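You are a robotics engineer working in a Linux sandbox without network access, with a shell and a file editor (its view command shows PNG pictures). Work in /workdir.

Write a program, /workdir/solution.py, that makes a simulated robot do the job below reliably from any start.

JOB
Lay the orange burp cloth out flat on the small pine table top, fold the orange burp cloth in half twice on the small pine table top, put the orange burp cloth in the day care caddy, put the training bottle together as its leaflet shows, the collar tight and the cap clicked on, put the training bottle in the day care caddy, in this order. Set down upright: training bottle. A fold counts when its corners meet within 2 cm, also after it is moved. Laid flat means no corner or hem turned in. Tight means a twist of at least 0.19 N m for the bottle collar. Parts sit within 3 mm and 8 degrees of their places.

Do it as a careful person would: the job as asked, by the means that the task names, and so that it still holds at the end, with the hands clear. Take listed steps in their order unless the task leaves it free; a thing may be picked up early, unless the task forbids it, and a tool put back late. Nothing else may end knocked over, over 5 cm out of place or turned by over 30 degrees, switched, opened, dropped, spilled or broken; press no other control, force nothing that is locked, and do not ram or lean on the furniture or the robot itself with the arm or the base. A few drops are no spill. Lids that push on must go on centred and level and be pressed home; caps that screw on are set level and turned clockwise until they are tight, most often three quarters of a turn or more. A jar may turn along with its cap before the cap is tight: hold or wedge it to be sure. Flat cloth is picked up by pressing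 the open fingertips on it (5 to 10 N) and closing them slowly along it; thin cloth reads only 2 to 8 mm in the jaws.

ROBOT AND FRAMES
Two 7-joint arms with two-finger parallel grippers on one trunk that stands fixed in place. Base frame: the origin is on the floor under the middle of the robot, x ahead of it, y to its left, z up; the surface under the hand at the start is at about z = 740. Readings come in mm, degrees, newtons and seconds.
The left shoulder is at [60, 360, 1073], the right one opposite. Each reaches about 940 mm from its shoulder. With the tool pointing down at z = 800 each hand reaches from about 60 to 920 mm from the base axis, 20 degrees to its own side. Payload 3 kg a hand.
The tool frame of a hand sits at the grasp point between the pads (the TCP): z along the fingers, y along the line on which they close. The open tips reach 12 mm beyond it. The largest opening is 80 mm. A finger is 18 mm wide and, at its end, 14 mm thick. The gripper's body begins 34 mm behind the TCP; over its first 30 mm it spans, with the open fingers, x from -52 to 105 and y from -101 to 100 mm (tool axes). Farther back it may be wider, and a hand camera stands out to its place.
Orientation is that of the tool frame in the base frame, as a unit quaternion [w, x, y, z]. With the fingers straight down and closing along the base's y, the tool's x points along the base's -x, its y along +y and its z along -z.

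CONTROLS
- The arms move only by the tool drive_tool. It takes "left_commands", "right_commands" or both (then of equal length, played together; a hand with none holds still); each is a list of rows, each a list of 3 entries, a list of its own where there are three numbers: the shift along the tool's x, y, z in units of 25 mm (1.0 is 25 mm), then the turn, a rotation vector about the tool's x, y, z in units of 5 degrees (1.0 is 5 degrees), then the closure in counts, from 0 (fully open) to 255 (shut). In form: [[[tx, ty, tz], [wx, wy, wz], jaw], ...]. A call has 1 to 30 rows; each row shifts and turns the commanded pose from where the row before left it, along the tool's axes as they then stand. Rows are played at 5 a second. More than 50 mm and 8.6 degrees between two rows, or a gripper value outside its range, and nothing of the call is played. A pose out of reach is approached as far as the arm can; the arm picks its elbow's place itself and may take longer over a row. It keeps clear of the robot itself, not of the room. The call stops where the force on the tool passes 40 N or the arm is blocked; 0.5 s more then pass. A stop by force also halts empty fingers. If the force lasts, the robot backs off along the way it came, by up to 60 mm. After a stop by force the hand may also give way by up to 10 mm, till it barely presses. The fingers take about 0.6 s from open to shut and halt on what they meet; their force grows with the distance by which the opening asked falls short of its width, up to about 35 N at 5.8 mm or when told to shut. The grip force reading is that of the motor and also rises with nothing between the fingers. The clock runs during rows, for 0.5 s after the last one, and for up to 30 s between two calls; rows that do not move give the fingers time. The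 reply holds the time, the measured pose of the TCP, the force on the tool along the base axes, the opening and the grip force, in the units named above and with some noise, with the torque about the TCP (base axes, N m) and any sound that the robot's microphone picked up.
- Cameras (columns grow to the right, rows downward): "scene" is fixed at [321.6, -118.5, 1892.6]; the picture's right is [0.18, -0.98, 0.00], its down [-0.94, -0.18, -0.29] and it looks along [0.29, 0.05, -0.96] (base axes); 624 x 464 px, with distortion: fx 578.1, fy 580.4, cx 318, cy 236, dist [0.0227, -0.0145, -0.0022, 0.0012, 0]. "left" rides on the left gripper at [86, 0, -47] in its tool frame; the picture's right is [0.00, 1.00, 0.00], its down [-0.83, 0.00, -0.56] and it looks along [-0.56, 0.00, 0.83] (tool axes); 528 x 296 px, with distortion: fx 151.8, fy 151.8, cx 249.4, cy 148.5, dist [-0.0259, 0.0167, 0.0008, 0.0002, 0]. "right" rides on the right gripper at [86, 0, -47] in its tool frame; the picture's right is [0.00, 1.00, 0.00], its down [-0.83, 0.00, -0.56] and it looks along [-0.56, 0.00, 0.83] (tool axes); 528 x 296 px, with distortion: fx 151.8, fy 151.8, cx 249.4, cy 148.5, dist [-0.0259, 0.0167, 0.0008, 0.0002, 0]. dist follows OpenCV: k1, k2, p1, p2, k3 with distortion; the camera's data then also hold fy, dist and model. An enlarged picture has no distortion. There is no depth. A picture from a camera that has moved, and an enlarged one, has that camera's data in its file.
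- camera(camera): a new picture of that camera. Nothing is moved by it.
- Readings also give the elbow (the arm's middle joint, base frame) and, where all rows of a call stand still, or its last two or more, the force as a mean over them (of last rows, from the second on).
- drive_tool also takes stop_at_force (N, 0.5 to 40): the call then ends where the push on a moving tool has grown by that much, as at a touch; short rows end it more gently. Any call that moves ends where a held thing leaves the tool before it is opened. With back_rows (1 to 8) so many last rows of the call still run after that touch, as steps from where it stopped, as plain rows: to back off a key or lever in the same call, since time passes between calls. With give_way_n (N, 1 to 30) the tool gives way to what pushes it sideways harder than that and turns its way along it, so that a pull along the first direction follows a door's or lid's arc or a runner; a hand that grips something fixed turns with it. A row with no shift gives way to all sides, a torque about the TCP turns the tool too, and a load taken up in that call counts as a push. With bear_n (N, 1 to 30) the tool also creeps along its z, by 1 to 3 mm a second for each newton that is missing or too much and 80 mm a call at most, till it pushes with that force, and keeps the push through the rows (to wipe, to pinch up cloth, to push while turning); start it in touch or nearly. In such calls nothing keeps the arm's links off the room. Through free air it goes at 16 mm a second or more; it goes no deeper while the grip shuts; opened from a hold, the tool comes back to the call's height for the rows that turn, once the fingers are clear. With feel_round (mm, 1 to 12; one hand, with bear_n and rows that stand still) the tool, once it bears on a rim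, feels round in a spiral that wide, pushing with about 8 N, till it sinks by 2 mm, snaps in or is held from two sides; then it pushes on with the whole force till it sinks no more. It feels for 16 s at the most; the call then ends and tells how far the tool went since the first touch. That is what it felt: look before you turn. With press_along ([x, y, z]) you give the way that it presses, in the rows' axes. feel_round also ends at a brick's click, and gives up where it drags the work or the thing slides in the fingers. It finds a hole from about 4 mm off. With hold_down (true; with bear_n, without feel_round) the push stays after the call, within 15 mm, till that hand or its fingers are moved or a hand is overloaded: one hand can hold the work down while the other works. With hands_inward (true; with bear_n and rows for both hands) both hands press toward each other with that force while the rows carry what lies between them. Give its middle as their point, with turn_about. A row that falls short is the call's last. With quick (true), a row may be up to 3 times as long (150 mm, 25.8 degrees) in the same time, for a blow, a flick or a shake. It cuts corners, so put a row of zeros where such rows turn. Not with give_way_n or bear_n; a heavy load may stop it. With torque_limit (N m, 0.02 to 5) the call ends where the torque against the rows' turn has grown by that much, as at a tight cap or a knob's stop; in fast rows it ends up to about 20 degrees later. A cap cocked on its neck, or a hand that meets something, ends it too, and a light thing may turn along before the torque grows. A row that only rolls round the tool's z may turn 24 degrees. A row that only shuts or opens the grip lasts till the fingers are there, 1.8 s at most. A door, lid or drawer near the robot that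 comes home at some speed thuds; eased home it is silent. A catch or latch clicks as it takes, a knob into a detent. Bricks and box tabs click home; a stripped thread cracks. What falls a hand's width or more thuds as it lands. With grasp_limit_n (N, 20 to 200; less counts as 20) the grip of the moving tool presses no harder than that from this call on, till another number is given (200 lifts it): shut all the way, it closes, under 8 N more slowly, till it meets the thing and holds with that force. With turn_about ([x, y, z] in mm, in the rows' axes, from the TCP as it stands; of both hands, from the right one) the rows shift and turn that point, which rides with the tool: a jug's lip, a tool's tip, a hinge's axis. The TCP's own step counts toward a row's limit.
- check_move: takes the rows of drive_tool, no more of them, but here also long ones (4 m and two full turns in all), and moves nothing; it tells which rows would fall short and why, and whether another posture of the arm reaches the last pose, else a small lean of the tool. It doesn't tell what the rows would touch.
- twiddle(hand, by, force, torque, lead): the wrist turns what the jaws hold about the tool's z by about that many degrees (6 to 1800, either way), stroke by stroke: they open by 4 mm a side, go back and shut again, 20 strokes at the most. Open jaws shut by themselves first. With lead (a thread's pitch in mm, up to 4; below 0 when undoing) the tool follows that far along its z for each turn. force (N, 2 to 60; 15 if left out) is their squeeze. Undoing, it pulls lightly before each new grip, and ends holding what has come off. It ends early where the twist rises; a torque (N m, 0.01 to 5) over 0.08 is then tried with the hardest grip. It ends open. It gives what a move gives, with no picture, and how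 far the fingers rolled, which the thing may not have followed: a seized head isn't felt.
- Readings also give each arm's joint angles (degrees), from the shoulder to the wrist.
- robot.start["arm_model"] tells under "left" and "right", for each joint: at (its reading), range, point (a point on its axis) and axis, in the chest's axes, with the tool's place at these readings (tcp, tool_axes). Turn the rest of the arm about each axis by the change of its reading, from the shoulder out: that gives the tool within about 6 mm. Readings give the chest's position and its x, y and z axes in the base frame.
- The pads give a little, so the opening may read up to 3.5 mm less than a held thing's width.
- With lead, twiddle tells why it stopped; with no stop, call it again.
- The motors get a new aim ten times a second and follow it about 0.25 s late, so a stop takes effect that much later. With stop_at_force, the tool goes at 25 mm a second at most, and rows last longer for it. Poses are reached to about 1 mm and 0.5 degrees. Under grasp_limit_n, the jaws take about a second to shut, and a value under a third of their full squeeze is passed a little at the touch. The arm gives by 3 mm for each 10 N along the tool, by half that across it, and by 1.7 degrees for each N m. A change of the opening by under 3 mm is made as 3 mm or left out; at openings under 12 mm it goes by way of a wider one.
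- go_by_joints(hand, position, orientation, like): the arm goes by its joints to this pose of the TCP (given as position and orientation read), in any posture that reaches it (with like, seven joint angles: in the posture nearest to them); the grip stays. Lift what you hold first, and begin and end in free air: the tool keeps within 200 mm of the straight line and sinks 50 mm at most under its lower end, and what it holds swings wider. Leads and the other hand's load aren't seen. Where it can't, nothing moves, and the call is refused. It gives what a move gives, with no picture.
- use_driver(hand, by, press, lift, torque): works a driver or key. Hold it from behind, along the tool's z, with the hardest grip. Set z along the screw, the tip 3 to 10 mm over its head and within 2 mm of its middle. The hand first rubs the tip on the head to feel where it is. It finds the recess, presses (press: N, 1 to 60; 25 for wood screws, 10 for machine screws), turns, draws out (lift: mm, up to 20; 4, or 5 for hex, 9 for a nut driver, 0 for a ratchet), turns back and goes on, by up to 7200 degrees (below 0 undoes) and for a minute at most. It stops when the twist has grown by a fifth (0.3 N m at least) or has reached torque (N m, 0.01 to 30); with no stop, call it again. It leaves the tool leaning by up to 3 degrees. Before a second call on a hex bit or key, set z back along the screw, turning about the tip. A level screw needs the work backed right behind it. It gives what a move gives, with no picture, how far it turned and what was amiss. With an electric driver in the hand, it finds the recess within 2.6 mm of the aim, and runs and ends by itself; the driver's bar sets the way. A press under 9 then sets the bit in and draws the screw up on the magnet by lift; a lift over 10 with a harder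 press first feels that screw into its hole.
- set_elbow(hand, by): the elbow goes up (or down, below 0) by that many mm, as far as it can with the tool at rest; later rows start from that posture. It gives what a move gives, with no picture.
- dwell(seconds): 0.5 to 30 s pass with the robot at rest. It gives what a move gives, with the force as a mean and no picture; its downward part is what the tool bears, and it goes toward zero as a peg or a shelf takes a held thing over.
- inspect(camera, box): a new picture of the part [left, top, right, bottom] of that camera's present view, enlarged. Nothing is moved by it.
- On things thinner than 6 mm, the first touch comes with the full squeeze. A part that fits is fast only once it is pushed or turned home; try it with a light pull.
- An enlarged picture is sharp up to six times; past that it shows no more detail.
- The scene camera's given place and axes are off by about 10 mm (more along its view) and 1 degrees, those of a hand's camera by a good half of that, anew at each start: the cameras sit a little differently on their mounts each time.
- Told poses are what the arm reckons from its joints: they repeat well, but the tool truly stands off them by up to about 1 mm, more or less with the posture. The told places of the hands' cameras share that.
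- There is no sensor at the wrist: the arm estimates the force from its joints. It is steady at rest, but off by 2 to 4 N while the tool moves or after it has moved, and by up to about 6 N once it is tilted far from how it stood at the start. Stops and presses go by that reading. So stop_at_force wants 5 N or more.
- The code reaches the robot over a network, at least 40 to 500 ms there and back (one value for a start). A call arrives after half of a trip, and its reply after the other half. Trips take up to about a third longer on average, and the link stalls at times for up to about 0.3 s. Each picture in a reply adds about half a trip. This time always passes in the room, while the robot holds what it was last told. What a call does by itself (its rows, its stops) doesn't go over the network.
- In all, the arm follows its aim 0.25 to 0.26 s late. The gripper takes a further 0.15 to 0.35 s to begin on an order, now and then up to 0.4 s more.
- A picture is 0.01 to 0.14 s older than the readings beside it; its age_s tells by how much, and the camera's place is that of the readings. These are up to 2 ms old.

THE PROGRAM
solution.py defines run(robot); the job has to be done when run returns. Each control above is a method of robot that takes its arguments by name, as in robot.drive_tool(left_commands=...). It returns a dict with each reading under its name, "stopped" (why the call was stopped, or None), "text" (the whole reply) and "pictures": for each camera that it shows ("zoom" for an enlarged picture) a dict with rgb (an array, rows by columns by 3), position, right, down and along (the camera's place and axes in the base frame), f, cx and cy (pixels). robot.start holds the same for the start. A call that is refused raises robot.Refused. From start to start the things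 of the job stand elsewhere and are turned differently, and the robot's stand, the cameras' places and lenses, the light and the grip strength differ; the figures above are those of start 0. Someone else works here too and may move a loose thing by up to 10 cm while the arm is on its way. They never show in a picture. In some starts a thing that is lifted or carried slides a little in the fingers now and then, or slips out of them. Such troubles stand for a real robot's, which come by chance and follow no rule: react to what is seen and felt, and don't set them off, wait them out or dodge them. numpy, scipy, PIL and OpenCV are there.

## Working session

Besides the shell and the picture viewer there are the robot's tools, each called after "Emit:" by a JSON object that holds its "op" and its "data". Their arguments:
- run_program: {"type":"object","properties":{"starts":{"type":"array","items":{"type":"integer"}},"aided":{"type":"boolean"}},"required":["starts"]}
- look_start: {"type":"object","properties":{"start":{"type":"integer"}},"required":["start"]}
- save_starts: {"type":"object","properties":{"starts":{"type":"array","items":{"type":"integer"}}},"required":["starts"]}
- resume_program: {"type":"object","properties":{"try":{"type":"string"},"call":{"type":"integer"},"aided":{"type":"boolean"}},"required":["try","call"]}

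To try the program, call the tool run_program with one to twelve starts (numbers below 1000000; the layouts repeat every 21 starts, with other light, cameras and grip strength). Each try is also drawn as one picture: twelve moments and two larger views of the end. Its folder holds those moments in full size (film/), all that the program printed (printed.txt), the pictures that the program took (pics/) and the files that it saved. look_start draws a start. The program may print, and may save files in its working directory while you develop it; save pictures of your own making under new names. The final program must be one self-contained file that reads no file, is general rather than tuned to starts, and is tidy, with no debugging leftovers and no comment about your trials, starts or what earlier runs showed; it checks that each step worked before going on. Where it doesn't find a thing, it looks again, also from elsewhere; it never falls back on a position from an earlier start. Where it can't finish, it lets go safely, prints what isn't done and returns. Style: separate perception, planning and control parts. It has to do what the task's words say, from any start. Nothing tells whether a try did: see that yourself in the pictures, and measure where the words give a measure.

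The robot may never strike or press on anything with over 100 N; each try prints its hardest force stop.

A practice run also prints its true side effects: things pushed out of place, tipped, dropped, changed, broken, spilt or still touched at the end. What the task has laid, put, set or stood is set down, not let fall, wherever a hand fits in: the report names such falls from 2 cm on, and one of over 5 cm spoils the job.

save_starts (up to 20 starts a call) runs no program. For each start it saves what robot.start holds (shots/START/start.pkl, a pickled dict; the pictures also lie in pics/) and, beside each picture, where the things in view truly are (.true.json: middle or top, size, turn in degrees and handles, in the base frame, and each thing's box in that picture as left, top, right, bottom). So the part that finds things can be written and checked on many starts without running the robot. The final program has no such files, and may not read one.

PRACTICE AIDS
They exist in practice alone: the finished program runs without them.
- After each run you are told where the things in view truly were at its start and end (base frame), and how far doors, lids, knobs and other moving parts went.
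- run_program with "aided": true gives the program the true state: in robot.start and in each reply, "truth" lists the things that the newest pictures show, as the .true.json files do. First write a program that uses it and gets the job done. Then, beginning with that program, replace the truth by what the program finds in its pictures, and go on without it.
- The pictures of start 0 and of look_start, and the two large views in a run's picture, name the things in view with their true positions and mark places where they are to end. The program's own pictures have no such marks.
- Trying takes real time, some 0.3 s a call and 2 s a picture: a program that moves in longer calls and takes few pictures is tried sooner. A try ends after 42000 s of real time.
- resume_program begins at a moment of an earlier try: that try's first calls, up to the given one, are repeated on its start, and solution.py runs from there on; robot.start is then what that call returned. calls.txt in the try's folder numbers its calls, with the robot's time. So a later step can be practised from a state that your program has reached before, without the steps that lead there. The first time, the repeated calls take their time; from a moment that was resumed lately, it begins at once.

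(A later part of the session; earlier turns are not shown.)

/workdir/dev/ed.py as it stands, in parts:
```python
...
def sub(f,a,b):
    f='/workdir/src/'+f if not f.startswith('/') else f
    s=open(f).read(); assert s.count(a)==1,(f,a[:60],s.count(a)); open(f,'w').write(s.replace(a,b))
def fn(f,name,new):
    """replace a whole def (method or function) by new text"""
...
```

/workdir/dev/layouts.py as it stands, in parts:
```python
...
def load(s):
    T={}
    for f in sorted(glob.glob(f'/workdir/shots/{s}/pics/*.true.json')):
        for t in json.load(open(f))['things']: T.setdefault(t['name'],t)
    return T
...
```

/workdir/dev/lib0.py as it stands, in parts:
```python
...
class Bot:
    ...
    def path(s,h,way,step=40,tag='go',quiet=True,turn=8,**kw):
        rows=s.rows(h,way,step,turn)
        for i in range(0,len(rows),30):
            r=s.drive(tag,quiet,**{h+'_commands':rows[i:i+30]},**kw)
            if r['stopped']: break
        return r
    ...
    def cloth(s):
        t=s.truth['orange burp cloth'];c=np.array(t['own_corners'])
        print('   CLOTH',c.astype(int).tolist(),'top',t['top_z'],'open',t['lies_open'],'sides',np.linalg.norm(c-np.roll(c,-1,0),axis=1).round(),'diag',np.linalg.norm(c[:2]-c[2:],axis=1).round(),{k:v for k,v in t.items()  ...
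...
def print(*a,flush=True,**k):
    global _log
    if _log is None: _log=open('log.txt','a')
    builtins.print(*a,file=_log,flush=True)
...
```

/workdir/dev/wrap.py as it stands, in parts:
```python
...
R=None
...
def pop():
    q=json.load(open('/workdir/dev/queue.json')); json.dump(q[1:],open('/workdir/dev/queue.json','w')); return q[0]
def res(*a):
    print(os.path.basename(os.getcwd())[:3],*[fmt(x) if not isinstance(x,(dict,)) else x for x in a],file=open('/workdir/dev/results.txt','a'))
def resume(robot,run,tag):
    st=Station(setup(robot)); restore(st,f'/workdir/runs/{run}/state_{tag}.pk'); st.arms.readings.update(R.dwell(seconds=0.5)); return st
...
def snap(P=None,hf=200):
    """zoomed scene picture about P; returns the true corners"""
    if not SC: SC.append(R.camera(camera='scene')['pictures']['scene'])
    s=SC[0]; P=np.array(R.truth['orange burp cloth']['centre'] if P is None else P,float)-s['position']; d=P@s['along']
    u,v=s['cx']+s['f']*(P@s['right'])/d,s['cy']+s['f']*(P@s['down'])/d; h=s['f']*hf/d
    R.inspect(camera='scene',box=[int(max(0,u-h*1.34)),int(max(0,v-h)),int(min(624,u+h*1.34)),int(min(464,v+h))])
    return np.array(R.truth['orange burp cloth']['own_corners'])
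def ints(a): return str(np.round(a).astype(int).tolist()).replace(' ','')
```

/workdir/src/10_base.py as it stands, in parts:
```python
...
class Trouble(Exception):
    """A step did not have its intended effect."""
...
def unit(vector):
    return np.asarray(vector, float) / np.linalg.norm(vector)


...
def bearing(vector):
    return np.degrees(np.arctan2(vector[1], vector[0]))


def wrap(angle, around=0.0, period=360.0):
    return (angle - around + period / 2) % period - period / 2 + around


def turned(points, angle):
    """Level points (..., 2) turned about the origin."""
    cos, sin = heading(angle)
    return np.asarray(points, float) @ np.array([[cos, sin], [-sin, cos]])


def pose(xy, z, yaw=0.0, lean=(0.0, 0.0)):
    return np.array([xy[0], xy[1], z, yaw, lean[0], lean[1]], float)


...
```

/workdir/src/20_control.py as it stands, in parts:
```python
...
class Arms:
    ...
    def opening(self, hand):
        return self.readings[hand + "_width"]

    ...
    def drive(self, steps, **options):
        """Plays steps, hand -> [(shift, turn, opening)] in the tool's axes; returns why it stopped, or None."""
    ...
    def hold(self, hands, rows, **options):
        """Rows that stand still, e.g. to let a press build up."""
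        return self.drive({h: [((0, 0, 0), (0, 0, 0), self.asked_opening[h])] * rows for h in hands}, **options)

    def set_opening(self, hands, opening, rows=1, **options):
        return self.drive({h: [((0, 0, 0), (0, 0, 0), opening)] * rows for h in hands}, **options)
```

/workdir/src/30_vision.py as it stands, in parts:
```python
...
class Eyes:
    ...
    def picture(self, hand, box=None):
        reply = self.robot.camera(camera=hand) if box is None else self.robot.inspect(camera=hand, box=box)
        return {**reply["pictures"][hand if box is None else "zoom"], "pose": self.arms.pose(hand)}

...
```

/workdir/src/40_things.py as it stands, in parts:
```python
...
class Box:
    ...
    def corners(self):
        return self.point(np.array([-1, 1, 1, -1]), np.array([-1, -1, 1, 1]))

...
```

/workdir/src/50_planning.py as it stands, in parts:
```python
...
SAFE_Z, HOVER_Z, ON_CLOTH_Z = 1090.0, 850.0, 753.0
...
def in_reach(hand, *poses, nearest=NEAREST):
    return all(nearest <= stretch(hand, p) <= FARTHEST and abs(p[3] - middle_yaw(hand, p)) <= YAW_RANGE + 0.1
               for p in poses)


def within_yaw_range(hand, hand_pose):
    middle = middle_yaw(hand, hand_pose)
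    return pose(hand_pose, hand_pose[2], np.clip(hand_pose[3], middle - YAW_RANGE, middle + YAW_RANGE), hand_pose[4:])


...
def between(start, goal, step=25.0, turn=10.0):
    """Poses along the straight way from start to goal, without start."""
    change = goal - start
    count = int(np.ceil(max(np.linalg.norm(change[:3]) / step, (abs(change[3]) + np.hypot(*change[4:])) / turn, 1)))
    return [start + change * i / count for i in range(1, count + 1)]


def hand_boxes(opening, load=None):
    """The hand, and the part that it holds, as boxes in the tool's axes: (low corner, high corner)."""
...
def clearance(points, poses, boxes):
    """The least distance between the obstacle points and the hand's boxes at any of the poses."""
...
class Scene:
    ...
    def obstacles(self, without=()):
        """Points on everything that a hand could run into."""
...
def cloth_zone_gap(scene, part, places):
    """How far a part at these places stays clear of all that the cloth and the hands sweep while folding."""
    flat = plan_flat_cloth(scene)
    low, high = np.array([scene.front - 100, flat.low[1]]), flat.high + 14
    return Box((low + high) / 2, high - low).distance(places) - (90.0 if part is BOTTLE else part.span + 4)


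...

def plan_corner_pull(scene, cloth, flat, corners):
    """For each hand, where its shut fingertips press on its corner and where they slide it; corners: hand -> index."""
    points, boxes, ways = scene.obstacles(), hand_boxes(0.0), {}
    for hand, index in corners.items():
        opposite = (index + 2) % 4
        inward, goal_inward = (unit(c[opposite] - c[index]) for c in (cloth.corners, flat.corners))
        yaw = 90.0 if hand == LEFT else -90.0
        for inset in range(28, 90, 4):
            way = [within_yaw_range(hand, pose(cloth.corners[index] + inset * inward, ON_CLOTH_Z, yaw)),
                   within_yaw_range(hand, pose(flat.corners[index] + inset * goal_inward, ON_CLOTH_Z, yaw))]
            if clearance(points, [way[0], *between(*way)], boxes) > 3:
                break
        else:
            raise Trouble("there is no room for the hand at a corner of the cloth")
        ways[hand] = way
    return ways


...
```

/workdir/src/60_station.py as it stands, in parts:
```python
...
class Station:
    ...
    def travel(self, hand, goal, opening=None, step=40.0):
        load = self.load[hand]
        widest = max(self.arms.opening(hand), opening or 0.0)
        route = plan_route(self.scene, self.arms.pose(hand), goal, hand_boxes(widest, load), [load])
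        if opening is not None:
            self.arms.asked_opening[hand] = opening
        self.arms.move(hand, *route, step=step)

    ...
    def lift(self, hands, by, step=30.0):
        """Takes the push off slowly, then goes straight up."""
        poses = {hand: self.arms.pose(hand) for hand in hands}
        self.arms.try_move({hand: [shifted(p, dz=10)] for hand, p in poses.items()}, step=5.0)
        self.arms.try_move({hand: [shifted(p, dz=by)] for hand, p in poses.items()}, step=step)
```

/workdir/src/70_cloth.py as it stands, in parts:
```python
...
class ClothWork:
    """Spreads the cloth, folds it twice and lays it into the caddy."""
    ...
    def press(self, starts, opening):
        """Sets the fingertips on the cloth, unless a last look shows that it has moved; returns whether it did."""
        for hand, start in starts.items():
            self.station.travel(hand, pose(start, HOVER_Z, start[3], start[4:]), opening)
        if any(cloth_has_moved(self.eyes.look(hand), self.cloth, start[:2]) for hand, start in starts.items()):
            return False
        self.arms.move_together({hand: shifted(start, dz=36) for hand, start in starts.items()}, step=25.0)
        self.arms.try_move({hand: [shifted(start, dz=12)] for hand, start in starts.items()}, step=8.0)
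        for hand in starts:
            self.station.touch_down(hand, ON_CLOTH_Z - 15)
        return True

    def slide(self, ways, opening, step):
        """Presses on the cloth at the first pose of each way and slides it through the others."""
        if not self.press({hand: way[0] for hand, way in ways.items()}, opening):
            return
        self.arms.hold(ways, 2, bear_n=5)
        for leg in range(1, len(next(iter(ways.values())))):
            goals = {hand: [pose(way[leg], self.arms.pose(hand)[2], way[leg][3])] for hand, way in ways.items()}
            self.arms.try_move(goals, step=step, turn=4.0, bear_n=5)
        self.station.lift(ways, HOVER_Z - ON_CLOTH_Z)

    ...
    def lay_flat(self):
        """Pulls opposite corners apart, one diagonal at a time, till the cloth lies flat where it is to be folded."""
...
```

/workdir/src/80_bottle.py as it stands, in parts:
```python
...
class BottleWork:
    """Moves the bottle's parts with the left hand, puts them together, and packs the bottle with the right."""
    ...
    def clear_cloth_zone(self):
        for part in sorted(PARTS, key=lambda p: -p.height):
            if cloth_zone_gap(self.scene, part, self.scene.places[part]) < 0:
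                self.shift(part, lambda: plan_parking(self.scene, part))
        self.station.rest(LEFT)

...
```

```bash
cd /workdir && cat src/80_bottle.py src/90_run.py solution.py dev/wrap.py dev/e1.py dev/st.sh dev/cl.sh dev/ed.py; cat dev/devlib.py
```

```text
# ======================================================================================
# The job: the bottle
# ======================================================================================

SEAT_Z = {BAND: 744.0, RING: 818.0, VENT: 828.0, NIPPLE: 840.0, COLLAR: 826.0, CAP: 844.0}
RELEASE_Z = {BAND: 782.5, RING: 817.5, VENT: 828.0, NIPPLE: 841.0, COLLAR: 830.0, CAP: 848.0}


class Dropped(Trouble):
    """A part is no longer in the hand."""


class BottleWork:
    """Moves the bottle's parts with the left hand, puts them together, and packs the bottle with the right."""

    def __init__(self, station):
        self.station, self.arms, self.eyes, self.scene = station, station.arms, station.eyes, station.scene
        self.fitted = []

    # ---------------------------------------------------------------- taking and leaving parts

    def hover_over(self, part, pitches):
        """Brings the open hand over a part, looks again till the part is where it was thought; returns the grasp."""
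        for _ in range(5):
            place = self.scene.places[part]
            plan = plan_grasp(self.scene, LEFT, part, place, self.arms.pose(LEFT)[3], pitches,
                              self.scene.handles if part is RING else None)
            if plan is None or plan[1] < 1:
                raise Trouble(f"the {part.name} cannot be reached")
            grasp = plan[0]
            self.station.travel(LEFT, shifted(grasp, dz=100), GRIPS[part].opening)
            view = self.eyes.look(LEFT, place, 62.0, (TABLE_Z, TABLE_Z + part.height))
            seen, score = find_part([view], part, place - 20, place + 21)
            if score < 0.3:
                self.station.locate_parts([part])
                continue
            self.scene.places[part], swung = seen, 0.0
            if part is RING:
                handles = find_handles([view], seen)
                swung, self.scene.handles = abs(wrap(handles - self.scene.handles, period=180.0)), handles
            if np.linalg.norm(seen - place) < 8 and swung < 12:
                return pose(seen, grasp[2], grasp[3], grasp[4:])
        raise Trouble(f"the {part.name} could not be pinned down")

    def take(self, part, pitches=(0, 7, -7, 14, -14, 20, -20)):
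        """Picks a part off the table; returns the pose in which it was gripped."""
        grip = GRIPS[part]
        for _ in range(3):
            grasp = self.hover_over(part, pitches)
            above = max(TABLE_Z + part.height + TIP + 4 - grasp[2], 10.0)
            self.arms.move(LEFT, shifted(grasp, dz=above), step=25.0, tolerance=1.5)
            self.station.touch_down(LEFT, grasp[2], force=9.0, step=5.0)
            if self.arms.pose(LEFT)[2] < grasp[2] + 2.5:
                self.arms.set_opening([LEFT], grip.closed, rows=3, grasp_limit_n=20)
                if abs(self.arms.opening(LEFT) - grip.width) < 4:
                    self.station.load[LEFT] = part
                    self.arms.move(LEFT, shifted(grasp, dz=14), step=7.0)
                    return grasp
            self.arms.set_opening([LEFT], grip.opening)
            self.station.lift([LEFT], 100)
        raise Trouble(f"the {part.name} could not be gripped")

    def offset_in_hand(self, view, part):
        """How far the held part seems to sit from its place between the fingers; raises Dropped if it is gone."""
        here, grip = self.arms.pose(LEFT), GRIPS[part]
        seen, score = find_part([view], part, here[:2] - 24, here[:2] + 25, here[2] - grip.height, WHOLE_PICTURE)
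        squeezed = grip.closed or self.arms.opening(LEFT) > 0.6 * grip.width
        if not squeezed or (grip.closed and score < 0.1):
            self.station.load[LEFT] = None
            raise Dropped(f"the {part.name} slipped out of the hand")
        return np.linalg.norm(seen - here[:2]) if score > 0.1 else np.inf

    def set_down(self, part, place, pitch, handles=None):
        """Stands the held part on the table; handles is their bearing less the hand's yaw."""
        plan = plan_grasp(self.scene, LEFT, part, place, self.arms.pose(LEFT)[3], [pitch])
        if plan is None:
            raise Trouble(f"there is no way to set the {part.name} down")
        self.station.travel(LEFT, shifted(plan[0], dz=16), step=25.0)
        self.station.touch_down(LEFT, plan[0][2] + 0.3, force=6.0, step=2.5)
        self.arms.set_opening([LEFT], GRIPS[part].opening)
        self.station.load[LEFT] = None
        self.scene.places[part] = place
        if handles is not None:
            self.scene.handles = plan[0][3] + handles
        self.station.lift([LEFT], 100)

    def shift(self, part, choose_place):
        """Moves a part to the place that choose_place gives, and sees that it stands there."""
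        for _ in range(3):
            grasp = self.take(part)
            place = choose_place()
            try:
                self.set_down(part, place, grasp[4:] @ heading(grasp[3]),
                              self.scene.handles - grasp[3] if part is RING else None)
            except Dropped:
                pass
            view = self.eyes.look(LEFT, place, 62.0, (TABLE_Z, TABLE_Z + part.height))
            seen, score = find_part([view], part, place - 20, place + 21)
            if score > 0.3:
                self.scene.places[part] = seen
                return
            self.station.locate_parts([part])
        raise Trouble(f"the {part.name} could not be moved")

    def clear_cloth_zone(self):
        for part in sorted(PARTS, key=lambda p: -p.height):
            if cloth_zone_gap(self.scene, part, self.scene.places[part]) < 0:
                self.shift(part, lambda: plan_parking(self.scene, part))
        self.station.rest(LEFT)

    # ---------------------------------------------------------------- putting the bottle together

    def bottle_axis(self, view, near):
        """Where the bottle stands, by the parts on it that show best; None if it is not near that place."""
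        marks = [(part, SEAT_Z[part]) for part in (BAND, RING) if part in self.fitted] or [(BOTTLE, TABLE_Z)]
        fits = [find_part([view], part, near - 20, near + 21, z) for part, z in marks]
        places = [place for place, score in fits if score > 0.2]
        return np.mean(places, axis=0) if places else None

    def look_at_bottle(self):
        place = self.scene.places[BOTTLE]
        return self.eyes.look(LEFT, place, 45.0, (TABLE_Z, self.arms.pose(LEFT)[2]))

    def bring_over_bottle(self, part, yaw):
        """Carries the held part over the bottle; returns the pose there, or None if the part sits badly."""
        z = self.scene.stack_top + 22 + GRIPS[part].height
        for _ in range(3):
            place = self.scene.places[BOTTLE]
            self.station.travel(LEFT, pose(place, z, yaw), step=30.0)
            view = self.look_at_bottle()
            if self.offset_in_hand(view, part) > 2.5:
                return None
            axis = self.bottle_axis(view, place)
            if axis is None:
                raise Trouble("the bottle is not where it was")
            self.scene.places[BOTTLE] = axis
            if np.linalg.norm(axis - place) < 6:
                return pose(axis, z, yaw)
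        return None

    def lower_onto_bottle(self, part, over):
        """Lowers the held part to its seat; returns whether it got there."""
        z = RELEASE_Z[part] + GRIPS[part].height
        self.arms.move(LEFT, shifted(over, dz=-16), step=8.0, tolerance=1.0)
        self.station.touch_down(LEFT, z + 6, force=7.0, step=4.0)
        self.station.touch_down(LEFT, z, force=6.0, step=1.5)
        return self.arms.pose(LEFT)[2] < z + 2.5

    def sits_right(self, part):
        """Whether a part that was let go sits on the bottle's axis at the height of its seat."""
        here = self.arms.pose(LEFT)
        self.station.travel(LEFT, pose(self.scene.places[BOTTLE], self.scene.stack_top + 70, here[3]))
        view = self.look_at_bottle()
        axis = self.bottle_axis(view, self.scene.places[BOTTLE])
        if axis is None:
            return False
        self.scene.places[BOTTLE] = axis
        seen, score = find_part([view], part, axis - 12, axis + 13, SEAT_Z[part])
        return score > 0.2 and np.linalg.norm(seen - axis) < 3.0

    def fit(self, part):
        """Takes a part from the table and puts it on the bottle."""
        grip = GRIPS[part]
        for _ in range(5):
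            try:
                if plan_grasp(self.scene, LEFT, part, self.scene.places[part], 0.0, [0]) is None:
                    self.shift(part, lambda: plan_parking(self.scene, part, keep_cloth_zone=False))
                grasp = self.take(part, [0])
                handles = self.scene.handles - grasp[3] if part is RING else None
                middle = middle_yaw(LEFT, self.scene.places[BOTTLE])
                over = self.bring_over_bottle(part, middle + (150.0 if part is COLLAR else 0.0))
                if over is not None and self.lower_onto_bottle(part, over):
                    break
                self.station.lift([LEFT], max(10.0, self.scene.stack_top + 22 + grip.height - self.arms.pose(LEFT)[2]))
                self.set_down(part, self.scene.places[part], 0.0, handles)
            except Dropped:
                self.station.locate_parts([part])
        else:
            raise Trouble(f"the {part.name} could not be put on the bottle")
        del self.scene.places[part]
        self.station.load[LEFT] = None
        if part is COLLAR:
            self.screw_collar_tight()
        else:
            self.arms.set_opening([LEFT], min(grip.opening, grip.width + 16))
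        self.scene.stack_top = max(self.scene.stack_top, SEAT_Z[part] + part.height)
        self.station.lift([LEFT], self.scene.stack_top + 30 - self.arms.pose(LEFT)[2])
        if part is CAP:
            self.press_cap_home()
        if not self.sits_right(part):
            raise Trouble(f"the {part.name} does not sit right on the bottle")
        self.fitted.append(part)

    def roll(self, degrees, per_row, **options):
        """Turns the left hand clockwise, seen from above; returns how far it went and why it stopped."""
        start, rows = self.arms.pose(LEFT)[3], int(np.ceil(abs(degrees) / per_row))
        row = ((0, 0, 0), (0, 0, degrees / rows), self.arms.asked_opening[LEFT])
        stopped = self.arms.drive({LEFT: [row] * rows}, **options)
        return start - self.arms.pose(LEFT)[3], stopped

    def screw_collar_tight(self):
        """Runs the held collar down, then twists it by its boss, pressing the bottle to the table, till it stalls."""
        start = self.arms.pose(LEFT)
        self.arms.hold([LEFT], 3, bear_n=10)
        self.roll(300.0, 12.0, bear_n=10)
        stalls = 0
        for _ in range(6):
            self.arms.try_move({LEFT: [shifted(self.arms.pose(LEFT), dz=1)]})
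            self.arms.set_opening([LEFT], 58.0)
            here = self.arms.pose(LEFT)
            self.arms.move(LEFT, pose(here, 874.0, here[3]), step=10.0)
            self.roll(here[3] - start[3], 22.0)
            self.arms.asked_opening[LEFT] = 50.0
            self.arms.move(LEFT, pose(here, 874.0, start[3]), pose(here, 863.0, start[3]), step=5.0)
            self.arms.hold([LEFT], 3, bear_n=6)
            self.arms.set_opening([LEFT], 0.0, rows=2, grasp_limit_n=200)
            self.arms.hold([LEFT], 5, bear_n=30)
            gone, stopped = self.roll(300.0, 2.0, bear_n=30, torque_limit=0.3)
            stalls = stalls + 1 if stopped and "torque" in stopped else 0
            if stalls >= 2 and gone < 20:
                self.arms.set_opening([LEFT], 54.0, grasp_limit_n=20)
                self.scene.places[BOTTLE] = self.arms.pose(LEFT)[:2]
                return
        raise Trouble("the collar did not come tight")

    def press_cap_home(self):
        """Presses on the cap with the shut fingertips till it clicks."""
        home = SEAT_Z[CAP] + CAP.height + TIP
        here = self.arms.pose(LEFT)
        self.arms.set_opening([LEFT], 0.0)
        self.arms.move(LEFT, pose(here, home + 14, here[3]), step=8.0)
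        for force in (8, 18, 30, 30):
            self.arms.hold([LEFT], 5, bear_n=force)
        clicked = self.arms.pose(LEFT)[2] < home + 2
        self.station.lift([LEFT], 50)
        if not clicked:
            raise Trouble("the cap did not click on")

    def assemble(self):
        self.station.rest(RIGHT)
        self.shift(BOTTLE, lambda: plan_bench(self.scene))
        for part in PARTS[1:]:
            self.fit(part)

    # ---------------------------------------------------------------- packing it

    def pack(self):
        raise Trouble("not written")


def run(robot):
    station = Station(robot)
    station.survey()
import sys; sys.path.insert(0,'/workdir/dev')
from wrap import *
def run(robot):
    st=Station(setup(robot))
    try:
        st.survey(); b=BottleWork(st); b.clear_cloth_zone(); keep(st,'cleared')
        c=ClothWork(st); c.lay_flat(); keep(st,'flat'); c.fold_once(); keep(st,'fold1'); c.fold_again(); keep(st,'fold2'); c.pack(); keep(st,'packed')
        b.assemble(); keep(st,'assembled')
    except Trouble as e: log('TROUBLE',str(e)); traceback.print_exc(file=open('trouble.txt','w'))
"""dev wrapper: logging, truth checks, step selection"""
from devlib import *
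import cv2,traceback
K=build(); globals().update({k:v for k,v in K.__dict__.items() if not k.startswith('__')})
NM=dict(zip(PARTS,['training bottle','name band','handle ring','air vent','bottle nipple','bottle collar','travel cap']))
R=None
def fmt(a):
    if isinstance(a,np.ndarray): return np.array2string(a,precision=1,suppress_small=True).replace('\n','')
    if isinstance(a,(float,np.floating)): return '%.2f'%a
    if isinstance(a,(tuple,list)): return '('+' '.join(map(fmt,a))+')'
    if isinstance(a,Part): return a.name
    if isinstance(a,Box): return 'Box%s%s%.1f'%(fmt(a.centre),fmt(a.size),a.yaw)
    if isinstance(a,Cloth): return '%.3f %s %s'%(a.area/CLOTH_SIZE.prod(),fmt(a.box),str(a.corners.round().astype(int).tolist()).replace(' ',''))
    if isinstance(a,(str,int,bool,np.bool_)) or a is None: return str(a)
    return '.'
def log(*a):
    t=' '.join(x for x in map(fmt,a) if x not in('.','(.)','(. .)')); print('#',t,file=R.f,flush=True); print(R.n,t,file=open('steps.log','a'))
def trace(owner,name,after=None,enter=False):
    fn=getattr(owner,name)
    def w(*a,**k):
        if enter: log('>',name,*a)
        try: r=fn(*a,**k)
        except Trouble as e: log('!',name,*a,str(e)); raise
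        log(name,*a,'->',r,*([after(r,*a,**k)] if after else [])); return r
    setattr(owner,name,w)
def true_part(p):
    t=R.truth.get(NM[p]); return t and (np.array(t['centre'][:2]),t['foot_top_z'][0],t['tilt'])
def part_err(r,views,p,lo,hi,z=740,*_):
    t=true_part(p); return t and ('z',z,'err',r[0]-t[0],'tz',t[1],'tilt',t[2])
def cloth_truth(*a):
    t=R.truth.get('orange burp cloth')
    if not t: return ''
    C=np.array(t['own_corners']); d=lambda i,j:int(round(np.linalg.norm(C[i]-C[j])))
    return 'TRUE %s top %d %s gaps %s'%(str(C.round().astype(int).tolist()).replace(' ',''),t['top_z'],t['lies_open'],[d(0,1),d(3,2)]+[max(d(i,j) for i in range(4) for j in range(i))])
def setup(robot):
    global R
    R=Proxy(robot)
    trace(K,'find_part',part_err)
    trace(Arms,'can_follow')
    for n in('find_table','find_caddy','find_leaflet','plan_parking','plan_bench','find_hem'): trace(K,n)
    trace(K,'find_cloth',cloth_truth); trace(K,'find_front_edge',lambda *a:('true',R.truth['small pine table top']['top'][0]-360.))
    for c in (BottleWork,getattr(K,'ClothWork',None)):
        for n in list(vars(c)) if c else []:
            if not n.startswith('_') and callable(getattr(c,n)) and n not in('look_at_bottle','look','check_fold','lies_flat','slide','measure_overhang','scoop_at_edge'): trace(c,n)
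    return R
def keep(st,tag):
    pickle.dump(dict(cal=st.eyes.calibration,scene=st.scene.__dict__|{'places':{p.name:v for p,v in st.scene.places.items()},**{k:getattr(st.scene,k).__dict__ for k in('table','caddy','leaflet')}},asked=st.arms.asked_opening,n=R.n),open(f'state_{tag}.pk','wb')); log('KEEP',tag,R.n)
def restore(st,f):
    d=pickle.load(open(f,'rb')); s=d['scene']; st.eyes.calibration=d['cal']; st.arms.asked_opening=d['asked']
    st.scene=Scene(**{**s,'places':{p:s['places'][p.name] for p in PARTS if p.name in s['places']},**{k:Box(**s[k]) for k in('table','caddy','leaflet')}})
def pop():
    q=json.load(open('/workdir/dev/queue.json')); json.dump(q[1:],open('/workdir/dev/queue.json','w')); return q[0]
def res(*a):
    print(os.path.basename(os.getcwd())[:3],*[fmt(x) if not isinstance(x,(dict,)) else x for x in a],file=open('/workdir/dev/results.txt','a'))
def resume(robot,run,tag):
    st=Station(setup(robot)); restore(st,f'/workdir/runs/{run}/state_{tag}.pk'); st.arms.readings.update(R.dwell(seconds=0.5)); return st
SC=[]
def snap(P=None,hf=200):
    """zoomed scene picture about P; returns the true corners"""
    if not SC: SC.append(R.camera(camera='scene')['pictures']['scene'])
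    s=SC[0]; P=np.array(R.truth['orange burp cloth']['centre'] if P is None else P,float)-s['position']; d=P@s['along']
    u,v=s['cx']+s['f']*(P@s['right'])/d,s['cy']+s['f']*(P@s['down'])/d; h=s['f']*hf/d
    R.inspect(camera='scene',box=[int(max(0,u-h*1.34)),int(max(0,v-h)),int(min(624,u+h*1.34)),int(min(464,v+h))])
    return np.array(R.truth['orange burp cloth']['own_corners'])
def ints(a): return str(np.round(a).astype(int).tolist()).replace(' ','')
from wrap import *
import wrap
def run(robot):
    o=dict(run='084_start18',W=48,F=11,bias=4.5,side=18,limit=200,dw=8,path=[(-130,135),(-130,118),(-80,98),(30,30),(70,11)],op=14,wipe=(30,8),H=135); o.update(e:=pop()); res(e)
    st=resume(robot,o['run'],'flat'); c=ClothWork(st); a=st.arms; c.look(plan_flat_cloth(st.scene),distance=380.); box=c.cloth.box; u=heading(box.yaw)
    P={h:within_yaw_range(h,pose(box.centre+turned([-o['bias'],s*(box.size[1]/2-o['side'])],box.yaw),753,box.yaw+90*s)) for h,s in((LEFT,1),(RIGHT,-1))}
    c.press(P,o['W']); hs=list(P); a.hold(hs,3,bear_n=o['F'],grasp_limit_n=o['limit']); C0=snap()
    def rep(tag,**k):
        C=snap(**k); T={h:a.pose(h)[:3] for h in hs}
        res('  ',tag,'R near,far',ints(C[[0,1]]-T[RIGHT]),'L',ints(C[[3,2]]-T[LEFT]),'gaps',ints([C[1]-C[0],C[2]-C[3]]),'w',a.opening(RIGHT),a.opening(LEFT))
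    rep('start'); w=o['W']
    for _ in range(3):
        if a.drive({h:[((0,0,0),(0,0,0),x) for x in [*np.arange(w-o['dw'],1,-o['dw']),0.,0.,0.]] for h in hs},bear_n=o['F']) is None: break
        w=max(a.opening(h) for h in hs)
    rep('pinch'); [st.eyes.picture(h) for h in hs]
    at=lambda s,z:{h:[shifted(P[h],*(s*u),z)] for h in hs}
    a.try_move(at(0,10),step=5.); a.try_move(at(0,o['H']),step=16.); rep('hang')
    for s,z in o['path']: a.try_move(at(s,z),step=12.)
    rep('laid'); a.set_opening(hs,o['op']); a.try_move(at(s+o['wipe'][0],z+o['wipe'][1]),step=6.); st.lift(hs,130.); rep('final')
    c.look(Box(box.centre+[10,0],STRIP_SIZE))
#!/bin/bash
# st.sh run from-pattern [exclude-regex]
for d in /workdir/runs/$1*; do echo "== $(basename $d)"; sed -n "/${2:-KEEP cleared}/,\$p" $d/steps.log | grep -Ev "press |KEEP|${3:-zzzz}" | sed -E 's/find_cloth \[[^]]*\] (\[[^]]*\]|450.00) (750.00 )?-> /C /' | cut -c1-${W:-200}; done
#!/bin/bash
grep -v '^#' /workdir/runs/$1/calls.log | sed -n "$2p" | sed -E "s/drive_tool +//; s/\"(left|right) joints allow a turn about the tool's z of: //g; s/the commanded pose is now the measured one//; s/, / /g" | cut -c1-${W:-260}
import re
def sub(f,a,b):
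    f='/workdir/src/'+f if not f.startswith('/') else f
    s=open(f).read(); assert s.count(a)==1,(f,a[:60],s.count(a)); open(f,'w').write(s.replace(a,b))
def fn(f,name,new):
    """replace a whole def (method or function) by new text"""
    f='/workdir/src/'+f; L=open(f).read().split('\n')
    idx=[i for i,l in enumerate(L) if re.match(r'\s*def %s\('%name,l)]; assert len(idx)==1,(f,name,idx)
    i=idx[0]; ind=len(L[i])-len(L[i].lstrip()); j=i+1
    while j<len(L) and (not L[j].strip() or len(L[j])-len(L[j].lstrip())>ind): j+=1
    while not L[j-1].strip(): j-=1
    if not new.strip():
        while j<len(L)-1 and not L[j].strip(): j+=1
        L[i:j]=[]
    else: L[i:j]=new.strip('\n').split('\n')
    open(f,'w').write('\n'.join(L))
"""dev helpers: build the sources into a module, logging proxy"""
import glob,types,sys,pickle,os,builtins,time,json
import numpy as np
np.set_printoptions(precision=1,suppress=True,linewidth=220)
def source(): return ''.join(open(f).read() for f in sorted(glob.glob('/workdir/src/*.py')))
def build(src=None):
    src=src or source()
    m=types.ModuleType('core'); sys.modules['core']=m
    import linecache; linecache.cache['core.py']=(len(src),None,src.splitlines(True),'core.py')
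    exec(compile(src,'core.py','exec'),m.__dict__); return m
class Proxy:
    def __init__(s,robot):
        s.r=robot; s.start=robot.start; s.Refused=robot.Refused; s.truth={}; s.n=0; s.last=robot.start; s.note(robot.start); s.f=open('calls.log','a')
    def note(s,r):
        for t in r.get('truth') or []: s.truth[t['name']]=t
    def __getattr__(s,name):
        fn=getattr(s.r,name)
        def call(**k):
            r=fn(**k); s.n+=1; s.note(r)
            if name!='check_move': s.last=r
            hs=[h for h in('left','right') if h+'_commands' in k and h+'_position' in r]
            extra=[l[:80] for l in r['text'].split('\n') if not l.startswith(('left_','right_','time','chest','stops so far'))] if name=='drive_tool' else ''
            print(s.n,r.get('time'),name,{a:b for a,b in k.items() if not a.endswith('commands')} or '',*[f"{h[0]}[{len(k[h+'_commands'])}] {r[h+'_position']} F{r[h+'_force']} Tz{r[h+'_ft_torque'][2]} w{r[h+'_width']} g{r[h+'_grasp_force']}" for h in hs],extra or '',file=s.f,flush=True)
            return r
        return call
```

```bash
cd /workdir && python - <<'E'
import re
s=open('dev/devlib.py').read()
s=s.replace("""w{r[h+'_width']} g{r[h+'_grasp_force']}\"""","""w{r[h+'_width']} g{r[h+'_grasp_force']} E{[int(v) for v in r[h+'_elbow']]}\"""")
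open('dev/devlib.py','w').write(s)
E
cat > dev/e2.py <<'E'
from wrap import *
import wrap
def run(robot):
    q=pop(); st=resume(robot,q['run'],'flat'); c=ClothWork(st); a=st.arms
    for e in q['trials']:
        o=dict(W=48,F=11,bias=4,side=16,dw=8,yR=90,yL=-90,lR=0,lL=0,pause=0,seq=0); o.update(e)
        c.lay_flat(); cl=c.cloth
        m={RIGHT:cl.corners[:2].mean(0),LEFT:cl.corners[2:].mean(0)}; across=unit(m[LEFT]-m[RIGHT]); u=turned(across,-90.)
        P={h:within_yaw_range(h,pose(m[h]-o['bias']*u-o['side']*s*across,753+0.15*abs(l),bearing(u)+y,-s*l*across)) for h,s,y,l in((LEFT,1,o['yL'],o['lL']),(RIGHT,-1,o['yR'],o['lR']))}
        cle=[clearance(st.scene.obstacles(),[p],hand_boxes(48.)) for p in P.values()]
        if min(cle)<1: res(e,'no room',cle); continue
        c.press(P,o['W']); hs=[RIGHT,LEFT]; a.hold(hs,3,bear_n=o['F'],grasp_limit_n=200)
        def meas():
            C=snap(); T={h:a.pose(h)[:2] for h in hs}
            return ints([-(C[0,:2]-T[RIGHT])@u,(C[1,:2]-T[RIGHT])@u])+ints([-(C[3,:2]-T[LEFT])@u,(C[2,:2]-T[LEFT])@u]),ints([(C[1]-C[0])[:2]@across,(C[2]-C[3])[:2]@across])
        m0=meas()[0] if o['pause'] else ''
        for grp in ([hs] if not o['seq'] else [[RIGHT],[LEFT]]):
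            w=o['W']
            for _ in range(3):
                if a.drive({h:[((0,0,0),(0,0,0),x) for x in [*np.arange(w-o['dw'],1,-o['dw']),0.,0.,0.]] for h in grp},bear_n=o['F']) is None: break
                w=max(a.opening(h) for h in grp)
        res(e,m0,'R/L near,far',*meas(),'w',a.opening(RIGHT),a.opening(LEFT),'F',a.readings['right_force'][2],a.readings['left_force'][2],'n',wrap.R.n); [st.eyes.picture(h) for h in hs]
        a.set_opening(hs,48.,rows=3,bear_n=5); st.lift(hs,97.)
E
python - <<'E'
import sys; sys.path.insert(0,'/workdir/dev')
from ed import *
fn('50_planning.py','plan_corner_pull','''
def plan_corner_pull(scene, cloth, flat, corners):
    """For each hand, where its shut fingertips press on its corner and where they slide it; corners: hand -> index."""
    points, boxes, ways = scene.obstacles(), hand_boxes(0.0), {}
    for hand, index in corners.items():
        opposite, side = (index + 2) % 4, 1 if hand == LEFT else -1
        inward, goal_inward = (unit(c[opposite] - c[index]) for c in (cloth.corners, flat.corners))
        options = ([pose(corner + inset * way, ON_CLOTH_Z + 0.15 * lean, -side * yaw, (0.0, -side * lean))
                    for corner, way in ((cloth.corners[index], inward), (flat.corners[index], goal_inward))]
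                   for inset in range(28, 90, 4) for lean in (0, 8, 16, 22) for yaw in (90, 45, 0, 135))
        ways[hand] = next((way for way in options if in_reach(hand, *way)
                           and clearance(points, [way[0], *between(*way)], boxes) > 4), None)
        if ways[hand] is None:
            raise Trouble("there is no room for the hand at a corner of the cloth")
    return ways
''')
sub('70_cloth.py',"pose(way[leg], self.arms.pose(hand)[2], way[leg][3])]","pose(way[leg], self.arms.pose(hand)[2], way[leg][3], way[leg][4:])]")
import json
T=[dict(lR=16),dict(lR=16,lL=16),dict(side=72),dict(side=72,bias=2),dict(lR=16,bias=2),dict(lR=16,pause=1),dict(side=45,lR=16),dict(side=72,pause=1,bias=6)]
json.dump([dict(run='084_start18',trials=T)],open('/workdir/dev/queue.json','w'))
E
cp solution.py dev/whole.py; echo "import sys; sys.path.insert(0,'/workdir/dev')
from e2 import *" > solution.py; : > dev/results.txt; ls runs | tail -5; grep KEEP runs/084_start18/steps.log
```

```text
089_start18
090_start13
090_start18
090_start2
090_start8
66 KEEP cleared 66
106 KEEP flat 106
129 KEEP fold1 129
177 KEEP fold2 177
```

Emit:
{"op": "resume_program", "data": {"try": "084_start18", "call": 106, "aided": true}}

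```text
start 18: the program crashed; ended at 197 s after 12 calls; force stops 0; side effects: none; picture: runs/091_start18/film.png
truly, at the start (base frame, mm): orange burp cloth middle [413.0, -72.0, 751.0], its own corners [[318.0, -171.0, 741.0], [557.0, -235.0, 745.0], [509.0, 31.0, 741.0], [269.0, 91.0, 742.0]], 60% lying open; small pine table top top [610.0, -82.0, 740.0], turned 90.0 degrees; day caddy top [470.0, -395.0, 744.0], turned -90.0 degrees; training bottle middle [541.0, 211.0, 789.0], turned -7.0 degrees; name band middle [765.0, 264.0, 749.0], turned -86.0 degrees; handle ring middle [308.0, 289.0, 757.0], turned 73.0 degrees; air vent middle [415.0, 147.0, 751.0], turned 150.0 degrees; bottle nipple middle [642.0, 163.0, 758.0], turned -101.0 degrees; bottle collar middle [315.0, 158.0, 752.0], turned -32.0 degrees; travel cap middle [793.0, 166.0, 761.0], turned 102.0 degrees; bottle leaflet middle [794.0, -157.0, 873.0], turned -96.0 degrees; day care caddy middle [470.0, -395.0, 770.0], turned -90.0 degrees; chocolate chip blondie middle [510.0, 483.0, 754.0], turned -93.0 degrees
truly, at the end (base frame, mm): orange burp cloth middle [515.0, -62.0, 741.0], its own corners [[374.0, -251.0, 741.0], [650.0, -254.0, 741.0], [649.0, 124.0, 741.0], [374.0, 122.0, 741.0]], 99% lying open; small pine table top top [610.0, -82.0, 740.0], turned 90.0 degrees; day caddy top [470.0, -395.0, 744.0], turned -90.0 degrees; training bottle middle [537.0, 240.0, 789.0], turned -4.0 degrees; name band middle [765.0, 264.0, 749.0], turned -86.0 degrees; handle ring middle [308.0, 289.0, 757.0], turned 73.0 degrees; air vent middle [415.0, 170.0, 751.0], turned 153.0 degrees; bottle nipple middle [642.0, 163.0, 758.0], turned -101.0 degrees;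 bottle collar middle [436.0, 319.0, 752.0], turned 60.0 degrees; travel cap middle [793.0, 166.0, 761.0], turned 102.0 degrees; bottle leaflet middle [794.0, -157.0, 873.0], turned -96.0 degrees
Traceback (most recent call last):
  File "/workdir/dev/e2.py", line 12, in run
    c.press(P,o['W']); hs=[RIGHT,LEFT]; a.hold(hs,3,bear_n=o['F'],grasp_limit_n=200)
    ~~~~~~~^^^^^^^^^^
  File "/workdir/dev/wrap.py", line 22, in w
    try: r=fn(*a,**k)
           ~~^^^^^^^^
  File "core.py", line 1067, in press
    self.station.travel(hand, pose(start, HOVER_Z, start[3], start[4:]), opening)
    ~~~~~~~~~~~~~~~~~~~^^^^^^^^^^^^^^^^^^^^^^^^^^^^^^^^^^^^^^^^^^^^^^^^^^^^^^^^^^
  File "core.py", line 940, in travel
    self.arms.move(hand, *route, step=step)
    ~~~~~~~~~~~~~~^^^^^^^^^^^^^^^^^^^^^^^^^
  File "core.py", line 178, in move
    self.move_together({hand: goal}, step, **options)
    ~~~~~~~~~~~~~~~~~~^^^^^^^^^^^^^^^^^^^^^^^^^^^^^^^
  File "core.py", line 173, in move_together
    raise Trouble(f"a hand did not get where it was sent ({stopped or 'out of reach'})")
core.Trouble: a hand did not get where it was sent (out of reach)
```

```bash
cd /workdir && cat dev/results.txt
```

```text
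091 {'lR': 16} no room (0.00 7.63)
```

```bash
cd /workdir && cat runs/091_start18/steps.log | cut -c1-250; W=330 dev/cl.sh 091_start18 1,14; python - <<'E'
import pickle
d=pickle.load(open('/workdir/runs/084_start18/state_flat.pk','rb'))
print(d['scene'])
E
```

```text
5 find_cloth [499.4 -84.3] 450.00 -> 0.961 Box[513.9 -63.3][277. 372.]0.0 [[377,-248],[646,-247],[646,121],[378,117]] TRUE [[374,-251,741],[650,-254,741],[649,124,741],[374,122,741]] top 744 0.99 gaps [276, 275, 466]
6 find_cloth [513.9 -63.3] [163.5 211. ] -> 0.977 Box[515.3 -62.7][278.1 374.7]-0.3 [[376,-248],[647,-250],[648,124],[377,121]] TRUE [[374,-251,741],[650,-254,741],[649,124,741],[374,122,741]] top 744 0.99 gaps [276, 275, 466]
6 lay_flat -> None
8 find_cloth [500.  -84.6] 450.00 -> 0.962 Box[515.2 -63.8][275.7 374. ]-0.5 [[378,-248],[647,-247],[646,121],[379,116]] TRUE [[374,-251,741],[650,-254,741],[649,124,741],[374,122,741]] top 744 0.99 gaps [276, 275, 466]
9 find_cloth [515.2 -63.8] [164.5 213.2] -> 0.976 Box[515.7 -63.2][278.1 374.2]-0.3 [[378,-249],[649,-250],[649,123],[378,120]] TRUE [[374,-251,741],[650,-254,741],[649,124,741],[374,122,741]] top 744 0.99 gaps [276, 275, 466]
9 lay_flat -> None
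12 ! press 48 a hand did not get where it was sent (out of reach)
1 187.9 dwell {'seconds': 0.5} 
2 189.0 r[2] [574.3 -63.1 1106.4] F[0.4 0.7 0.2] Tz0.14 w79.4 g0.1 E[224 -273 1340] [[100.0 -240.0]"]
3 189.8 r[1] [564.8 -82.2 1106.3] F[1.2 -0.2 0.7] Tz0.17 w79.4 g0.0 E[206 -285 1354] [[100.0 -240.0]"]
4 190.7 r[1] [564.9 -82.1 1107.1] F[0.7 -1.1 1.8] Tz0.19 w79.4 g0.1 E[205 -286 1356] [[100.0 -240.0]"]
5 None camera {'camera': 'right'} 
6 None inspect {'camera': 'right' 'box': [151 48 365 168]} 
7 192.2 r[1] [564.9 -82.2 1106.0] F[1.1 -1.8 0.2] Tz0.26 w79.4 g0.0 E[207 -284 1355] [[100.0 -240.0]"]
8 None camera {'camera': 'right'} 
9 None inspect {'camera': 'right' 'box': [150 50 364 170]} 
10 195.2 l[8] [505.9 114.5 1089.1] F[-0.6 2.2 1.8] Tz0.23 w47.8 g0.1 E[148 361 1388] ['left hand out of reach approached as far as the arm can: row 8 (row 8: the arm ' [190.0 -160.0]"]
11 196.2 l[1] [505.7 114.6 1089.0] F[-0.2 1.2 1.2] Tz0.25 w47.8 g0.0 E[148 363 1387] ['left hand out of reach approached as far as the arm can: row 1 (row 1: the arm ' [190.0 -160.0]"]
12 197.0 l[1] [505.7 114.6 1089.0] F[-0.2 1.3 1.2] Tz0.25 w47.8 g0.1 E[148 363 1387] ['left hand out of reach approached as far as the arm can: row 1 (row 1: the arm ' [190.0 -160.0]"]
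{'table': {'centre': array([610.94457213, -82.05947839]), 'size': array([720., 935.]), 'yaw': 0.0}, 'caddy': {'centre': array([ 468.74457213, -398.05947839]), 'size': array([340., 210.]), 'yaw': np.float64(-0.3999999999999999)}, 'leaflet': {'centre': array([ 795.44457213, -150.85947839]), 'size': array([192., 420.]), 'yaw': np.float64(-6.1)}, 'places': {'bottle': array([536.69457213, 239.19052161]), 'name band': array([766.44457213, 262.94052161]), 'handle ring': array([308.44457213, 288.94052161]), 'air vent': array([415.19457213, 170.69052161]), 'nipple': array([642.19457213, 161.94052161]), 'collar': array([436.44457213, 319.44052161]), 'cap': array([794.19457213, 165.44052161])}, 'handles': np.float64(74.0), 'stack_top': 838.0}
```

```bash
cd /workdir && python - <<'E'
import pickle,glob
f=sorted(glob.glob('/workdir/shots/*/start.pkl'))[0]
d=pickle.load(open(f,'rb'))
for h in('left','right'):
    m=d['arm_model'][h]
    for k,v in m.items(): print(h,k,v)
E
grep -n "out of reach" runs/091_start18/calls.txt | head -2 | cut -c1-600
```

```text
left at [9.03, -13.29, 6.5, 132.41, 1.7, 60.82, 14.55]
left range [[-164.0, 164.0], [-99.0, 99.0], [-164.0, 164.0], [6.0, 174.0], [-164.0, 164.0], [-33.0, 179.0], [-209.0, 119.0]]
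left point [[60.0, 360.0, 0.0], [60.0, 360.0, 0.0], [-11.7, 371.4, 307.5], [65.6, 349.7, 326.4], [428.4, 253.1, 211.0], [428.4, 253.1, 211.0], [513.6, 231.1, 104.0]]
left axis [[0.0, 0.0, -1.0], [0.157, 0.9876, 0.0], [0.2269, -0.0361, -0.9732], [0.2648, 0.964, 0.026], [-0.845, 0.2189, 0.4878], [0.2508, 0.968, 0.0], [0.0004, -0.0001, 1.0]]
left slides [False, False, False, False, False, False, False]
left tcp [513.5, 231.1, 4.0]
left tool_axes [[-1.0, -0.0003, 0.0004], [-0.0003, 1.0, 0.0001], [-0.0004, 0.0001, -1.0]]
right at [5.71, 0.77, 2.6, 123.21, -0.04, 56.1, 8.21]
right range [[-164.0, 164.0], [-99.0, 99.0], [-164.0, 164.0], [6.0, 174.0], [-164.0, 164.0], [-33.0, 179.0], [-209.0, 119.0]]
right point [[60.0, -360.0, 0.0], [60.0, -360.0, 0.0], [64.3, -359.6, 316.0], [145.9, -347.7, 314.9], [506.6, -294.9, 168.6], [506.6, -294.9, 168.6], [593.5, -282.2, 61.5]]
right axis [[0.0, 0.0, 1.0], [-0.0995, 0.995, 0.0], [0.0135, 0.0013, 0.9999], [-0.1445, 0.9895, 0.0006], [0.8204, 0.1201, -0.559], [-0.1448, 0.9895, 0.0001], [-0.0015, -0.0001, -1.0]]
right slides [False, False, False, False, False, False, False]
right tcp [593.3, -282.2, -38.5]
right tool_axes [[-1.0, -0.0021, 0.0015], [-0.0021, 1.0, -0.0001], [-0.0015, -0.0001, -1.0]]
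```

```bash
cd /workdir && python - <<'E'
import sys; sys.path.insert(0,'/workdir/dev')
from ed import *
sub('70_cloth.py',"""        for hand, start in starts.items():
            self.station.travel(hand, pose(start, HOVER_Z, start[3], start[4:]), opening)
""","""        for hand in (hand for hand in (RIGHT, LEFT) if hand in starts):
            self.station.travel(hand, pose(starts[hand], HOVER_Z, starts[hand][3], starts[hand][4:]), opening)
""")
sub('50_planning.py',"(90.0 if part is BOTTLE else part.span + 4)","(125.0 if part is BOTTLE else part.span + 4)")
sub('/workdir/dev/e2.py',"a=st.arms\n","a=st.arms; BottleWork(st).clear_cloth_zone()\n")
sub('/workdir/dev/devlib.py',"l[:80]","l[:130]")
import json
T=[dict(lR=16),dict(lR=16,lL=16),dict(side=72),dict(side=72,bias=2),dict(lR=16,bias=2),dict(lR=16,pause=1),dict(side=45,lR=16),dict(side=72,pause=1,bias=6)]
json.dump([dict(run='084_start18',trials=T)],open('/workdir/dev/queue.json','w'))
E
: > dev/results.txt
```

```text
(no output)
```

Emit:
{"op": "resume_program", "data": {"try": "084_start18", "call": 106, "aided": true}}

```text
start 18: the program ran to its end; ended at 757 s after 352 calls; force stops 0; side effects: none; picture: runs/092_start18/film.png
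truly, at the start (base frame, mm): orange burp cloth middle [413.0, -72.0, 751.0], its own corners [[318.0, -171.0, 741.0], [557.0, -235.0, 745.0], [509.0, 31.0, 741.0], [269.0, 91.0, 742.0]], 60% lying open; small pine table top top [610.0, -82.0, 740.0], turned 90.0 degrees; day caddy top [470.0, -395.0, 744.0], turned -90.0 degrees; training bottle middle [541.0, 211.0, 789.0], turned -7.0 degrees; name band middle [765.0, 264.0, 749.0], turned -86.0 degrees; handle ring middle [308.0, 289.0, 757.0], turned 73.0 degrees; air vent middle [415.0, 147.0, 751.0], turned 150.0 degrees; bottle nipple middle [642.0, 163.0, 758.0], turned -101.0 degrees; bottle collar middle [315.0, 158.0, 752.0], turned -32.0 degrees; travel cap middle [793.0, 166.0, 761.0], turned 102.0 degrees; bottle leaflet middle [794.0, -157.0, 873.0], turned -96.0 degrees; day care caddy middle [470.0, -395.0, 770.0], turned -90.0 degrees; chocolate chip blondie middle [510.0, 483.0, 754.0], turned -93.0 degrees
truly, at the end (base frame, mm): orange burp cloth middle [504.0, -62.0, 741.0], its own corners [[369.0, -253.0, 741.0], [645.0, -249.0, 741.0], [631.0, 127.0, 741.0], [358.0, 118.0, 741.0]], 100% lying open; small pine table top top [610.0, -82.0, 740.0], turned 90.0 degrees; training bottle middle [555.0, 272.0, 789.0], turned 0.0 degrees; name band middle [765.0, 264.0, 749.0], turned -86.0 degrees; handle ring middle [308.0, 289.0, 757.0], turned 73.0 degrees; air vent middle [415.0, 170.0, 751.0], turned 153.0 degrees; bottle nipple middle [642.0, 163.0, 758.0], turned -101.0 degrees; bottle collar middle [436.0, 319.0, 752.0], turned 60.0 degrees; travel cap middle [793.0, 166.0, 761.0], turned 102.0 degrees; day care caddy middle [470.0, -395.0, 770.0], turned -90.0 degrees; bottle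 leaflet middle [794.0, -157.0, 873.0], turned -96.0 degrees; chocolate chip blondie middle [510.0, 483.0, 754.0], turned -93.0 degrees
```

```bash
cd /workdir && cat dev/results.txt
```

```text
092 {'lR': 16}  R/L near,far [110,118][115,118] [-2,3] w 2.20 2.20 F 11.80 11.40 n 37
092 {'lR': 16, 'lL': 16}  R/L near,far [110,118][115,117] [1,4] w 2.20 1.90 F 11.40 11.70 n 105
092 {'side': 72}  R/L near,far [121,118][118,121] [-4,6] w 1.90 7.20 F 10.10 10.40 n 152
092 {'side': 72, 'bias': 2}  R/L near,far [121,119][117,117] [-5,5] w 1.90 6.70 F 5.40 10.90 n 199
092 {'lR': 16, 'bias': 2}  R/L near,far [110,118][115,118] [0,3] w 1.90 1.90 F 11.60 10.90 n 225
092 {'lR': 16, 'pause': 1} [133,143][134,137] R/L near,far [110,119][114,118] [-1,3] w 1.90 1.90 F 9.80 9.40 n 273
092 {'side': 45, 'lR': 16}  R/L near,far [114,122][116,115] [-2,7] w 6.70 1.90 F 12.70 10.20 n 320
092 {'side': 72, 'pause': 1, 'bias': 6} [132,143][134,142] R/L near,far [113,123][121,116] [-2,6] w 7.20 1.90 F 18.30 11.40 n 347
```

```bash
cd /workdir && ls runs/092_start18/pics | grep -v json | tr '\n' ' ' | cut -c1-1500; cat dev/mont.py
```

```text
135_zoom.png 139_zoom.png 151_zoom.png 159_right.png 160_zoom.png 166_left.png 167_right.png 175_scene.png 176_zoom.png 177_right.png 178_left.png 189_right.png 190_zoom.png 195_right.png 196_left.png 213_zoom.png 219_right.png 220_left.png 236_zoom.png 241_left.png 242_right.png 250_zoom.png 251_right.png 252_left.png 263_right.png 264_zoom.png 270_right.png 271_left.png 287_zoom.png 292_left.png 293_right.png 301_zoom.png 302_right.png 303_left.png 314_right.png 315_zoom.png 320_right.png 321_left.png 337_zoom.png 342_left.png 343_right.png 351_zoom.png 352_right.png 353_left.png 364_right.png 365_zoom.png 370_left.png 371_right.png 379_zoom.png 380_right.png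 381_left.png 391_right.png 392_zoom.png 398_right.png 399_left.png 414_zoom.png 420_left.png 421_right.png 427_zoom.png 429_zoom.png 430_right.png 431_left.png 442_right.png 443_zoom.png 448_right.png 449_left.png 464_zoom.png 470_left.png 471_right.png 478_zoom.png 479_right.png 480_left.png 491_right.png 492_zoom.png 497_left.png 498_right.png 504_zoom.png 507_zoom.png 508_right.png 509_left.png 
import sys,cv2,numpy as np,os
def mont(files,out,cols,scale=1.0):
    ims=[]
    for f in files:
        im=cv2.imread(f)
        if scale!=1: im=cv2.resize(im,None,fx=scale,fy=scale,interpolation=cv2.INTER_AREA if scale<1 else cv2.INTER_CUBIC)
        cv2.putText(im,os.path.basename(f)[:-4][-18:],(3,14),0,0.45,(0,255,255),1); ims.append(im)
    h=max(i.shape[0] for i in ims); w=max(i.shape[1] for i in ims)
    rows=(len(ims)+cols-1)//cols
    M=np.zeros((rows*h,cols*w,3),np.uint8)
    for k,i in enumerate(ims): M[k//cols*h:k//cols*h+i.shape[0],k%cols*w:k%cols*w+i.shape[1]]=i
    cv2.imwrite(out,M,[cv2.IMWRITE_JPEG_QUALITY,92])
if __name__=='__main__':
    mont(sys.argv[4:],sys.argv[1],int(sys.argv[2]),float(sys.argv[3]))
```

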